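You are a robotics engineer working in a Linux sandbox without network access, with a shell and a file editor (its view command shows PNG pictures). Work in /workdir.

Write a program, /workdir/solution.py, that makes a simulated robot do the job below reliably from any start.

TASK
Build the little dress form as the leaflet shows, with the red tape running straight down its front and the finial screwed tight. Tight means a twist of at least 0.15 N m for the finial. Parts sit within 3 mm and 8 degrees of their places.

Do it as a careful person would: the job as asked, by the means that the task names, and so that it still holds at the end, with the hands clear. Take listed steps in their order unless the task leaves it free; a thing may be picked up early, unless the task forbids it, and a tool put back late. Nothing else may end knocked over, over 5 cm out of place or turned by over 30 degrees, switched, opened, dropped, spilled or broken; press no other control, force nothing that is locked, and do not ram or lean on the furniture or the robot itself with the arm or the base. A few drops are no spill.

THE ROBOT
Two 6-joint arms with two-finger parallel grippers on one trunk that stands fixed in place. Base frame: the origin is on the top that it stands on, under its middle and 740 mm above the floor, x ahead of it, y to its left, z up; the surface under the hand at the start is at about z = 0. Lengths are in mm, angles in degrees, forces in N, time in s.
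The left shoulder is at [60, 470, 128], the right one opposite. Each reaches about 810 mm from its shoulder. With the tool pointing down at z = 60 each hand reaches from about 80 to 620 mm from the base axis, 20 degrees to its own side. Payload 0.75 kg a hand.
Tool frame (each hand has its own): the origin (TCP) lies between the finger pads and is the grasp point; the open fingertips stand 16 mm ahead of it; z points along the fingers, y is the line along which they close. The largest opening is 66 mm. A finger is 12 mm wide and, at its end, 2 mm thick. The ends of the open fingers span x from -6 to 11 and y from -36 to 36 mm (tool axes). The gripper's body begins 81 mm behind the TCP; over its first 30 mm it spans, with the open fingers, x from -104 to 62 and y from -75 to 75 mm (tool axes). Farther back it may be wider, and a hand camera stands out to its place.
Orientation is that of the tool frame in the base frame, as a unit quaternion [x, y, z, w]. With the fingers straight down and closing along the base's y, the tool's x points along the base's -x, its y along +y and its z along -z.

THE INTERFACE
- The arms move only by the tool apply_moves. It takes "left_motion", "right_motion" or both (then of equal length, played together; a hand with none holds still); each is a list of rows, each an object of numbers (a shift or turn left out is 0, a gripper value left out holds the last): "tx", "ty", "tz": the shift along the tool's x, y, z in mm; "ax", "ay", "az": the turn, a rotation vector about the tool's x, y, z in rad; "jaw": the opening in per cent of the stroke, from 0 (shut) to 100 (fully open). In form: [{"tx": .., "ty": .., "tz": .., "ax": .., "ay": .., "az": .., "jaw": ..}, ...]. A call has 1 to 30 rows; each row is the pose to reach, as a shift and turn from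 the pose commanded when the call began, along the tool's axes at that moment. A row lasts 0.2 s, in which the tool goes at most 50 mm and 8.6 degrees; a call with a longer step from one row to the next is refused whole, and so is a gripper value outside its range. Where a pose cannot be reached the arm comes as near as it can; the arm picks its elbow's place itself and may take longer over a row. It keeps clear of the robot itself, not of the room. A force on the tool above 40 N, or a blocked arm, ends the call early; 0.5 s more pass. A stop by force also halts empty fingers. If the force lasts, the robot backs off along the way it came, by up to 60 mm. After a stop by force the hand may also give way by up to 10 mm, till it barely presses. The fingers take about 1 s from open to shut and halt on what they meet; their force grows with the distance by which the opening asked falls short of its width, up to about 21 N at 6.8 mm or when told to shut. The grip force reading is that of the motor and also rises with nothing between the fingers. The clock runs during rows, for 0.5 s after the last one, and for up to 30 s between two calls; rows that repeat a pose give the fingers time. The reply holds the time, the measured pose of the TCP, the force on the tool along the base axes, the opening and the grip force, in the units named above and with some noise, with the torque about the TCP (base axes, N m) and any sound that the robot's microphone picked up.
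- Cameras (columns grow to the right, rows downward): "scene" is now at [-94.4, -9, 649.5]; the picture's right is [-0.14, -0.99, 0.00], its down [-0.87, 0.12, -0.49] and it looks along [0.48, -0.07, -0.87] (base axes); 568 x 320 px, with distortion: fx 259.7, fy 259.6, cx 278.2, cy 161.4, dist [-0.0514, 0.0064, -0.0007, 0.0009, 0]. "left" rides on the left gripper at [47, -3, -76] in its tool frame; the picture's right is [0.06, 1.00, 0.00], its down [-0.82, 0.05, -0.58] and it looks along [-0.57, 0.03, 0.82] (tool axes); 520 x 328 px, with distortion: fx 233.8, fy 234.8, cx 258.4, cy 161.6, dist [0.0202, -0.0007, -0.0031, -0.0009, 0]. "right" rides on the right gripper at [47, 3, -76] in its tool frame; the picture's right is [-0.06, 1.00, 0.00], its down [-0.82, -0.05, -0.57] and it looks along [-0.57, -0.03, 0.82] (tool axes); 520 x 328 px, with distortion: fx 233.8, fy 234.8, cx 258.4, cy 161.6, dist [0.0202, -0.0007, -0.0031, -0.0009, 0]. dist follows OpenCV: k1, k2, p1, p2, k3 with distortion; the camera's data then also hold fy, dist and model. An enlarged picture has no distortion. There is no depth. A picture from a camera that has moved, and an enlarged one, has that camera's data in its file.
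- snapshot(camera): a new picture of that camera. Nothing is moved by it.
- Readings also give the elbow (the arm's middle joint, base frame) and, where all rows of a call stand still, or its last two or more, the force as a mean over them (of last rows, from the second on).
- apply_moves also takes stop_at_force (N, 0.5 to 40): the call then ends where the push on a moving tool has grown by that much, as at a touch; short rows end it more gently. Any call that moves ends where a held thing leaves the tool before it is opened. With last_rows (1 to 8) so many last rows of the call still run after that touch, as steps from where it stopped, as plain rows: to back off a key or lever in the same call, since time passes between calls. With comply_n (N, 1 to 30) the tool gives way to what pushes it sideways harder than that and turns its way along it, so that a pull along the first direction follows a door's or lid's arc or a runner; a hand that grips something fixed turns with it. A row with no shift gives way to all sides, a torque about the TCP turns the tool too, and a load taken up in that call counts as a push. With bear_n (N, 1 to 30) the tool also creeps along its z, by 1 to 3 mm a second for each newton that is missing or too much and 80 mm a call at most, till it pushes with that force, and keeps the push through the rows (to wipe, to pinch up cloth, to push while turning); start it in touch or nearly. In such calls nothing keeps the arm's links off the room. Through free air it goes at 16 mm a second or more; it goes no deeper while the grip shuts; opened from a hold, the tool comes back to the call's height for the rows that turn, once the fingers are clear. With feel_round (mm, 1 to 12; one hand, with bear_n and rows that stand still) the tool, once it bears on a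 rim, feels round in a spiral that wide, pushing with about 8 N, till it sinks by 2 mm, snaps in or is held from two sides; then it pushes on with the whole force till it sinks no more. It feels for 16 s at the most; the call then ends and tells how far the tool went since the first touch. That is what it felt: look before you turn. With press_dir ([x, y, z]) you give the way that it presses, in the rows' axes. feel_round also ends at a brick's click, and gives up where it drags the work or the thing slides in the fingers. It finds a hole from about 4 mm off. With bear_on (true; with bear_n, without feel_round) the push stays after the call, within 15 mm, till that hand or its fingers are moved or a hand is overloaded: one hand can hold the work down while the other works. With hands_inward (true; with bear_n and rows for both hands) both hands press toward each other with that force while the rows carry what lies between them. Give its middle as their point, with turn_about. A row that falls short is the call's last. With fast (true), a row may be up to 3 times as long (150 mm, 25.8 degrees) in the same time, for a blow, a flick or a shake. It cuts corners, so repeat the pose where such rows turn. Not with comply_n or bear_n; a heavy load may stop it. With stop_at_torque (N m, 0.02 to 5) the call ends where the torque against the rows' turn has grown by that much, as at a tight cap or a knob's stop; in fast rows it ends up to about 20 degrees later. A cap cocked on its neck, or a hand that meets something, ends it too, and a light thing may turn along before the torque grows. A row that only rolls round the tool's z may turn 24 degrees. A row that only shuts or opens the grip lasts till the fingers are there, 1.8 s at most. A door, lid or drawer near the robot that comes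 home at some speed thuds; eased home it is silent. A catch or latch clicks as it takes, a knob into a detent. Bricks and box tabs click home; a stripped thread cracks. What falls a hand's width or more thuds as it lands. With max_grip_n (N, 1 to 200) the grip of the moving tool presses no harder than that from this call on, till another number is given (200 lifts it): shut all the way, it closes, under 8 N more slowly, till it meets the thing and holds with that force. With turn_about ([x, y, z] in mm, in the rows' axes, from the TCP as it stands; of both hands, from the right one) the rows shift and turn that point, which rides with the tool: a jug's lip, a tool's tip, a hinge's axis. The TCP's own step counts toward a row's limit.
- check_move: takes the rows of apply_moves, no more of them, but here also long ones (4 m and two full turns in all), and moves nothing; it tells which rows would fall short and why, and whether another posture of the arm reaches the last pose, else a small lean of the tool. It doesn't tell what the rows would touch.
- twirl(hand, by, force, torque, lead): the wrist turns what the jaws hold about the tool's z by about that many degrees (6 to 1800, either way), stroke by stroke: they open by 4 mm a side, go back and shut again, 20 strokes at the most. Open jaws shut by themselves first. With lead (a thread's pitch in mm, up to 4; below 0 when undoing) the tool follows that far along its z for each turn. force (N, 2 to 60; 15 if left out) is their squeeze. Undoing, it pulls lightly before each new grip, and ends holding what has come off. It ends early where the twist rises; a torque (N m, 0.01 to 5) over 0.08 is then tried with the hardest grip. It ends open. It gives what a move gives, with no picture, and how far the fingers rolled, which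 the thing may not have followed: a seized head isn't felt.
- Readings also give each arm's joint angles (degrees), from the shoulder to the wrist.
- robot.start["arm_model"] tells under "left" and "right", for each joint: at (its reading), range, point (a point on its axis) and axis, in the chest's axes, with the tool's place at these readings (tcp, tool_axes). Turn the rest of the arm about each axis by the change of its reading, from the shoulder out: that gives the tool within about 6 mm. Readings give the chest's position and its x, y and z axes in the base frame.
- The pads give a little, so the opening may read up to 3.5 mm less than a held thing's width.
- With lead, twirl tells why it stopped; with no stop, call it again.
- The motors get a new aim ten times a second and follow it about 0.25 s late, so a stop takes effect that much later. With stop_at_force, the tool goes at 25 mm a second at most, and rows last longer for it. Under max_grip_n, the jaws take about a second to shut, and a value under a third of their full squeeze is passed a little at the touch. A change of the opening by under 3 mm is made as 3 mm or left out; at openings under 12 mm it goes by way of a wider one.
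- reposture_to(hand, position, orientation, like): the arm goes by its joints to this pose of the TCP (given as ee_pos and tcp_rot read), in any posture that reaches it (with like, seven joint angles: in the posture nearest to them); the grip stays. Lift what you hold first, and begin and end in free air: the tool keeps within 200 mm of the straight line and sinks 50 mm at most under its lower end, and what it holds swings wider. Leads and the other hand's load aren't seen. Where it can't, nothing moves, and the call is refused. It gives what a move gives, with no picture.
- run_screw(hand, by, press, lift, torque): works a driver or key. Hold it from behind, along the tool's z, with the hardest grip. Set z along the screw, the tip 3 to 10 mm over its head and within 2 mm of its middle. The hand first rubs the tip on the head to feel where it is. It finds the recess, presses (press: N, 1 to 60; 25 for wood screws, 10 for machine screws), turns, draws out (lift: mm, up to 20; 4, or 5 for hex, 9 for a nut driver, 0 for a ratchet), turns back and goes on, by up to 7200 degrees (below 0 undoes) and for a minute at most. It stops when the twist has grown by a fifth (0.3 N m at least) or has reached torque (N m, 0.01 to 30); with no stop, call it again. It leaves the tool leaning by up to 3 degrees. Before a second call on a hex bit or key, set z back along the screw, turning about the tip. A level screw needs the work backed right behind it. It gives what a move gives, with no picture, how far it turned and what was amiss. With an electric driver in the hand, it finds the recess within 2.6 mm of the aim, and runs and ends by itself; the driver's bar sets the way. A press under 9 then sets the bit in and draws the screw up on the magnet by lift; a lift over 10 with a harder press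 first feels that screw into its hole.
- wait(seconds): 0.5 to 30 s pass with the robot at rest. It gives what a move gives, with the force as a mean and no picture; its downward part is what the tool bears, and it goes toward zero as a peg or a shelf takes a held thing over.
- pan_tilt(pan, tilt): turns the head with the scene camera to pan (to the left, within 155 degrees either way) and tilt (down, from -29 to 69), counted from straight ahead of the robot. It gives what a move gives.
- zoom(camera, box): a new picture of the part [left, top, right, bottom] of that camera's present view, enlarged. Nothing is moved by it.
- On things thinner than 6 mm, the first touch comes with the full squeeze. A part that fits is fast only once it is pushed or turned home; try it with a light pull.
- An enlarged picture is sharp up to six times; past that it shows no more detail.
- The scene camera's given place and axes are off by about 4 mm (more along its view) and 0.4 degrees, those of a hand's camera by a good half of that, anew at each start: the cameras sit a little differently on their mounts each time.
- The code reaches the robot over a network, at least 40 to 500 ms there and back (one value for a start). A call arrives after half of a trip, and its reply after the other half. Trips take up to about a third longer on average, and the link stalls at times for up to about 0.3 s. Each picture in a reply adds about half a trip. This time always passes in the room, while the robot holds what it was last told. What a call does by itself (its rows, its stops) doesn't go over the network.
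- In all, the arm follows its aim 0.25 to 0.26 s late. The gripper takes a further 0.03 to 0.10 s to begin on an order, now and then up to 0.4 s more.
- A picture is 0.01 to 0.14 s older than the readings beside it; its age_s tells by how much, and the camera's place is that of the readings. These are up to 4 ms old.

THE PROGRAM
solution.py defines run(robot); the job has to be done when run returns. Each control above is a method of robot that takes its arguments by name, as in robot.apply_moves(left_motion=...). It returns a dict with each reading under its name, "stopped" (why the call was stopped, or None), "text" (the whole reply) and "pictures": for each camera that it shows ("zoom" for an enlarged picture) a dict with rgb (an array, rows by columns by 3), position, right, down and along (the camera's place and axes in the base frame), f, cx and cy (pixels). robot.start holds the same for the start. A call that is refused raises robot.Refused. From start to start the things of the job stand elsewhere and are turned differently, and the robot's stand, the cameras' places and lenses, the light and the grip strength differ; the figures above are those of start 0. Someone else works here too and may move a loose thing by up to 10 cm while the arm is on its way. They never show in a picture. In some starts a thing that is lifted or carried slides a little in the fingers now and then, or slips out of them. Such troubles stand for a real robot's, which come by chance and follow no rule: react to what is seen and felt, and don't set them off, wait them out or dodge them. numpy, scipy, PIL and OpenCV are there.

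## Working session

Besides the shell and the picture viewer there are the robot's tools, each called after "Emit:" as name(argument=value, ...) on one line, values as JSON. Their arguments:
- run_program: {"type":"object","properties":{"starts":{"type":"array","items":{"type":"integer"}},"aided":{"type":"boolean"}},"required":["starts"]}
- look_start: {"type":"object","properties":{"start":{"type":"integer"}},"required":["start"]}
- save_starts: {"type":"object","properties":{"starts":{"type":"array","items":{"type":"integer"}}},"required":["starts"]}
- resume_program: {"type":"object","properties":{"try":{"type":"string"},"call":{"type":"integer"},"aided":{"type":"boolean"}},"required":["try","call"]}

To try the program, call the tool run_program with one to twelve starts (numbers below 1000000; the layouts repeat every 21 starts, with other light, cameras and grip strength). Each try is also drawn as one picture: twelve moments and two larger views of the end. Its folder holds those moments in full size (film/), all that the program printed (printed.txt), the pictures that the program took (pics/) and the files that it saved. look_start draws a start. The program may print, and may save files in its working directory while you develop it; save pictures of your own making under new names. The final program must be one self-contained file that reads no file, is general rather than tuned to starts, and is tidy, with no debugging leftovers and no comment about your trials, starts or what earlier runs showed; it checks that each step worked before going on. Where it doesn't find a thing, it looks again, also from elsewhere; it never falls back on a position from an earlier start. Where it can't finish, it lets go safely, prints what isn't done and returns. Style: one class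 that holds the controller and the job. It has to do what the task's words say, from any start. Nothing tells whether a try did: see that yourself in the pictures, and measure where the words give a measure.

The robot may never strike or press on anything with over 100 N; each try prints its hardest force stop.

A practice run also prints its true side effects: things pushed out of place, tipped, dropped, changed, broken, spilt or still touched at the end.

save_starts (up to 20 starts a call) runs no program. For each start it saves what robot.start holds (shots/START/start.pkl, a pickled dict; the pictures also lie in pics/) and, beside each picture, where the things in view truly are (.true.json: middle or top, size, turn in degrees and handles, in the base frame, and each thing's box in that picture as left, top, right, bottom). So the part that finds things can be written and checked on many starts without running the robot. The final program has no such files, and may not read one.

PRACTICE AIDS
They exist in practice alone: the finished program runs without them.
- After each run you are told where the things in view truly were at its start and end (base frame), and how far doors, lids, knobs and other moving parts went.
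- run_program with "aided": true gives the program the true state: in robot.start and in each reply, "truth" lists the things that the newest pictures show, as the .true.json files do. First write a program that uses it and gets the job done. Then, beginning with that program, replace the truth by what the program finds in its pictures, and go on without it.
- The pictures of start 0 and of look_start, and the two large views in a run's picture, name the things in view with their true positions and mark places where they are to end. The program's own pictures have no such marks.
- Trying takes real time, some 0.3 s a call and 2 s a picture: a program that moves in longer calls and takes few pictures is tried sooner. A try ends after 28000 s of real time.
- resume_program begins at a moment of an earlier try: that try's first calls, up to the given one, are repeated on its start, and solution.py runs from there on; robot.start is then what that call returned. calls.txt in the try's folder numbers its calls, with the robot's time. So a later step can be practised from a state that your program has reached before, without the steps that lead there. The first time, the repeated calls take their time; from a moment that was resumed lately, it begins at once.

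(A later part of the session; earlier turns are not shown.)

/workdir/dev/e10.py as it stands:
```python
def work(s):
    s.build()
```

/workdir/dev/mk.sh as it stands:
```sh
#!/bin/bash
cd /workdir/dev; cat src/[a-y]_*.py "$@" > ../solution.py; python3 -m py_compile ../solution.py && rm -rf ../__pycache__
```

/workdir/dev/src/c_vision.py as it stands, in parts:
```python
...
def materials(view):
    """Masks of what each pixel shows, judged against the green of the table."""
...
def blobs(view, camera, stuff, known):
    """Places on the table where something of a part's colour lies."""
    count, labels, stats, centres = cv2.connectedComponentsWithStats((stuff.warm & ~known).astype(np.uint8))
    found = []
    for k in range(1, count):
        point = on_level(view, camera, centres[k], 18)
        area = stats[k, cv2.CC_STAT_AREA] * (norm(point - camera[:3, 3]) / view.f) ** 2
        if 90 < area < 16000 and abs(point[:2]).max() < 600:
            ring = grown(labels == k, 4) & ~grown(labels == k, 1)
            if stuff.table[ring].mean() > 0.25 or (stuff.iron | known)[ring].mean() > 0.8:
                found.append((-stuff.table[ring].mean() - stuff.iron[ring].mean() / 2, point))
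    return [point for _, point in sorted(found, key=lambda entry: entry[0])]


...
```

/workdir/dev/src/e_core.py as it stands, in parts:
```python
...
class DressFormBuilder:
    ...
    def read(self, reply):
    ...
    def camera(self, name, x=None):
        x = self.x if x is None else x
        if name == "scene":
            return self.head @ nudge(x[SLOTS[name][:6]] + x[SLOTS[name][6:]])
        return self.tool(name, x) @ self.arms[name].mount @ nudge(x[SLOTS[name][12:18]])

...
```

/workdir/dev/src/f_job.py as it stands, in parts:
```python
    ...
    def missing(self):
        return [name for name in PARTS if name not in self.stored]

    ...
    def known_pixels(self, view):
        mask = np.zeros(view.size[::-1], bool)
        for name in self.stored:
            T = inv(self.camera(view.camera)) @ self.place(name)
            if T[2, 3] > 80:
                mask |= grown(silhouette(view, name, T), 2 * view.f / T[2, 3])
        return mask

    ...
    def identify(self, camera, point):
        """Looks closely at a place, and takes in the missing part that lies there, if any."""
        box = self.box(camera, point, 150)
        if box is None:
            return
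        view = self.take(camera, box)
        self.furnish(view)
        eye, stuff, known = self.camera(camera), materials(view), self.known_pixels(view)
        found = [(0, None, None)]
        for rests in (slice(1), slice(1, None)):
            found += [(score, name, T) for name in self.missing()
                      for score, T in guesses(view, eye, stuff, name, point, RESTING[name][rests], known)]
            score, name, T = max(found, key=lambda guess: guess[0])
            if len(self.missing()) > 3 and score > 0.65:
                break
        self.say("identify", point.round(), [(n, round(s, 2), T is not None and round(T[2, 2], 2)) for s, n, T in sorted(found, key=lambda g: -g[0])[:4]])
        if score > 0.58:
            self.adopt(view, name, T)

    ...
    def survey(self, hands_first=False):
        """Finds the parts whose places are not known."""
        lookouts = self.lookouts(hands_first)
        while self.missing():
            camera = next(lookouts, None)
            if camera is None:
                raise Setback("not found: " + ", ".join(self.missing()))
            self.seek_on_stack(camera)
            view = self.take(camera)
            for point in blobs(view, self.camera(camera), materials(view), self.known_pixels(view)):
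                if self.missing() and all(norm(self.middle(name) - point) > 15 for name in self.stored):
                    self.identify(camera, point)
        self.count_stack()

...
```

```bash
cd /workdir/dev; python3 - <<'E'
def sub(f,a,b):
    s=open(f).read(); assert a in s,(f,a); open(f,'w').write(s.replace(a,b))
sub('src/c_vision.py','if 90 < area < 16000 and abs(point[:2]).max() < 600:','if 90 < area < 16000 and -200 < point[0] < 520 and abs(point[1]) < 560:')
sub('src/f_job.py','''            for point in blobs(view, self.camera(camera), materials(view), self.known_pixels(view)):
''','''            points = blobs(view, self.camera(camera), materials(view), self.known_pixels(view))
            for point in points[:2 * len(self.missing()) + 4]:
''')
sub('src/f_job.py','[(n, round(s, 2), T is not None and round(T[2, 2], 2)) for s, n, T in sorted(found, key=lambda g: -g[0])[:4]]','" ".join("%s:%.2f/%.1f" % (n, s, T[2, 2]) for s, n, T in sorted(found, key=lambda g: -g[0])[:5] if n)')
E
./mk.sh dbg.py e10.py; cat > show.sh <<'E'
#!/bin/bash
# condensed log of a run
grep -v '^   \[' /workdir/runs/$1/log.txt | cut -c1-${2:-200}
E
chmod +x show.sh
```

```text
(no output)
```

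Emit:
run_program(starts=[2,3,8,0], aided=true)

```text
start 2: the program did not end by itself; ended at 1698 s after 568 calls; force stops 0; side effects: df neck is still touched; picture: runs/025_start2/film.png
truly, at the start (base frame, mm): turned column middle [131.0, 84.0, 32.0], turned -172.0 degrees; hem plate middle [193.0, -191.0, 14.0], turned 122.0 degrees; hip section middle [168.0, 299.0, 30.0], turned 58.0 degrees; waist section middle [362.0, -61.0, 26.0], turned 127.0 degrees; bust section middle [10.0, 237.0, 25.0], turned 158.0 degrees; shoulder section middle [16.0, -328.0, 33.0], turned 36.0 degrees; neck piece middle [349.0, -156.0, 9.0], turned 115.0 degrees; neck cap middle [213.0, 61.0, 5.0], turned 27.0 degrees; finial middle [283.0, 254.0, 15.0], turned 39.0 degrees; leaflet middle [473.0, 241.0, 133.0], turned -91.0 degrees
truly, at the end (base frame, mm): turned column middle [180.0, -50.0, 54.0], turned -89.0 degrees; hem plate middle [180.0, -50.0, 88.0], turned -88.0 degrees; hip section middle [182.0, -50.0, 120.0], turned -88.0 degrees; waist section middle [181.0, -50.0, 164.0], turned -88.0 degrees; bust section middle [177.0, -50.0, 203.0], turned -88.0 degrees; shoulder section middle [179.0, -50.0, 249.0], turned -88.0 degrees; neck piece middle [290.0, -152.0, 32.0], turned -64.0 degrees; neck cap middle [213.0, 61.0, 5.0], turned 27.0 degrees; finial middle [283.0, 254.0, 15.0], turned 39.0 degrees; iron foot middle [180.0, -50.0, 17.0], turned -90.0 degrees; leaflet middle [473.0, 241.0, 133.0], turned -91.0 degrees

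start 3: the program ran to its end; ended at 698 s after 449 calls; force stops 0; side effects: none; picture: runs/025_start3/film.png
truly, at the start (base frame, mm): turned column middle [247.0, 211.0, 32.0], turned -164.0 degrees; hem plate middle [3.0, -173.0, 14.0], turned 78.0 degrees; hip section middle [345.0, -90.0, 30.0], turned 148.0 degrees; waist section middle [138.0, -238.0, 26.0], turned 137.0 degrees; bust section middle [124.0, 134.0, 25.0], turned -21.0 degrees; shoulder section middle [351.0, -385.0, 33.0], turned 94.0 degrees; neck piece middle [73.0, -327.0, 9.0], turned -179.0 degrees; neck cap middle [341.0, 68.0, 5.0], turned 111.0 degrees; finial middle [61.0, 289.0, 15.0], turned -166.0 degrees; leaflet middle [498.0, 201.0, 133.0], turned -85.0 degrees; iron foot middle [180.0, -50.0, 17.0], turned -90.0 degrees
truly, at the end (base frame, mm): turned column middle [180.0, -50.0, 54.0], turned -89.0 degrees; hem plate middle [180.0, -50.0, 88.0], turned -89.0 degrees; hip section middle [182.0, -50.0, 120.0], turned -89.0 degrees; waist section middle [181.0, -50.0, 164.0], turned -89.0 degrees; bust section middle [178.0, -51.0, 202.0], turned -90.0 degrees; shoulder section middle [181.0, -51.0, 249.0], turned -90.0 degrees; neck piece middle [181.0, -50.0, 256.0], turned 55.0 degrees; neck cap middle [181.0, -50.0, 269.0], turned 85.0 degrees; finial middle [61.0, 289.0, 15.0], turned -166.0 degrees; iron foot middle [180.0, -50.0, 17.0], turned -90.0 degrees; leaflet middle [498.0, 201.0, 133.0], turned -85.0 degrees

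start 8: the program did not end by itself; ended at 1872 s after 657 calls; force stops 0; side effects: df neck is still touched; picture: runs/025_start8/film.png
truly, at the start (base frame, mm): turned column middle [156.0, 282.0, 32.0], turned 134.0 degrees; hem plate middle [39.0, -305.0, 14.0], turned -56.0 degrees; hip section middle [333.0, 61.0, 30.0], turned 169.0 degrees; waist section middle [142.0, -201.0, 26.0], turned 124.0 degrees; bust section middle [273.0, 188.0, 25.0], turned -99.0 degrees; shoulder section middle [342.0, -396.0, 33.0], turned 112.0 degrees; neck piece middle [307.0, -145.0, 9.0], turned -41.0 degrees; neck cap middle [3.0, 249.0, 5.0], turned 60.0 degrees; finial middle [175.0, 119.0, 15.0], turned -148.0 degrees; iron foot middle [180.0, -50.0, 17.0], turned -90.0 degrees; leaflet middle [509.0, 116.0, 133.0], turned -88.0 degrees
truly, at the end (base frame, mm): turned column middle [180.0, -50.0, 54.0], turned -90.0 degrees; hem plate middle [180.0, -50.0, 88.0], turned 91.0 degrees; hip section middle [181.0, -49.0, 120.0], turned -89.0 degrees; waist section middle [180.0, -49.0, 164.0], turned -89.0 degrees; bust section middle [177.0, -49.0, 203.0], turned -89.0 degrees; shoulder section middle [179.0, -49.0, 249.0], turned -89.0 degrees; neck piece middle [256.0, -179.0, 33.0], turned 115.0 degrees; neck cap middle [3.0, 249.0, 5.0], turned 60.0 degrees; finial middle [175.0, 119.0, 15.0], turned -148.0 degrees; iron foot middle [180.0, -50.0, 17.0], turned -90.0 degrees; leaflet middle [509.0, 116.0, 133.0], turned -88.0 degrees

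start 0: the program did not end by itself; ended at 2281 s after 776 calls; force stops 0; side effects: df neck is still touched; picture: runs/025_start0/film.png
truly, at the start (base frame, mm): turned column middle [98.0, 118.0, 32.0], turned 6.0 degrees; hem plate middle [25.0, -260.0, 14.0], turned 99.0 degrees; hip section middle [240.0, 124.0, 30.0], turned 7.0 degrees; waist section middle [247.0, -175.0, 26.0], turned 16.0 degrees; bust section middle [216.0, 306.0, 25.0], turned -85.0 degrees; shoulder section middle [116.0, -304.0, 33.0], turned -76.0 degrees; neck piece middle [21.0, -84.0, 9.0], turned -30.0 degrees; neck cap middle [41.0, 171.0, 5.0], turned 60.0 degrees; finial middle [103.0, 314.0, 15.0], turned 65.0 degrees; iron foot middle [180.0, 0.0, 17.0], turned -90.0 degrees; leaflet middle [483.0, 284.0, 133.0], turned -93.0 degrees
truly, at the end (base frame, mm): turned column middle [180.0, 0.0, 54.0], turned 91.0 degrees; hem plate middle [180.0, 0.0, 88.0], turned 92.0 degrees; hip section middle [182.0, 0.0, 120.0], turned -88.0 degrees; waist section middle [181.0, 1.0, 164.0], turned -88.0 degrees; bust section middle [178.0, 1.0, 203.0], turned -88.0 degrees; shoulder section middle [180.0, 1.0, 249.0], turned -88.0 degrees; neck piece middle [181.0, -148.0, 33.0], turned -62.0 degrees; neck cap middle [41.0, 171.0, 5.0], turned 60.0 degrees; finial middle [103.0, 314.0, 15.0], turned 65.0 degrees; iron foot middle [180.0, 0.0, 17.0], turned -90.0 degrees; leaflet middle [483.0, 284.0, 133.0], turned -93.0 degrees
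```

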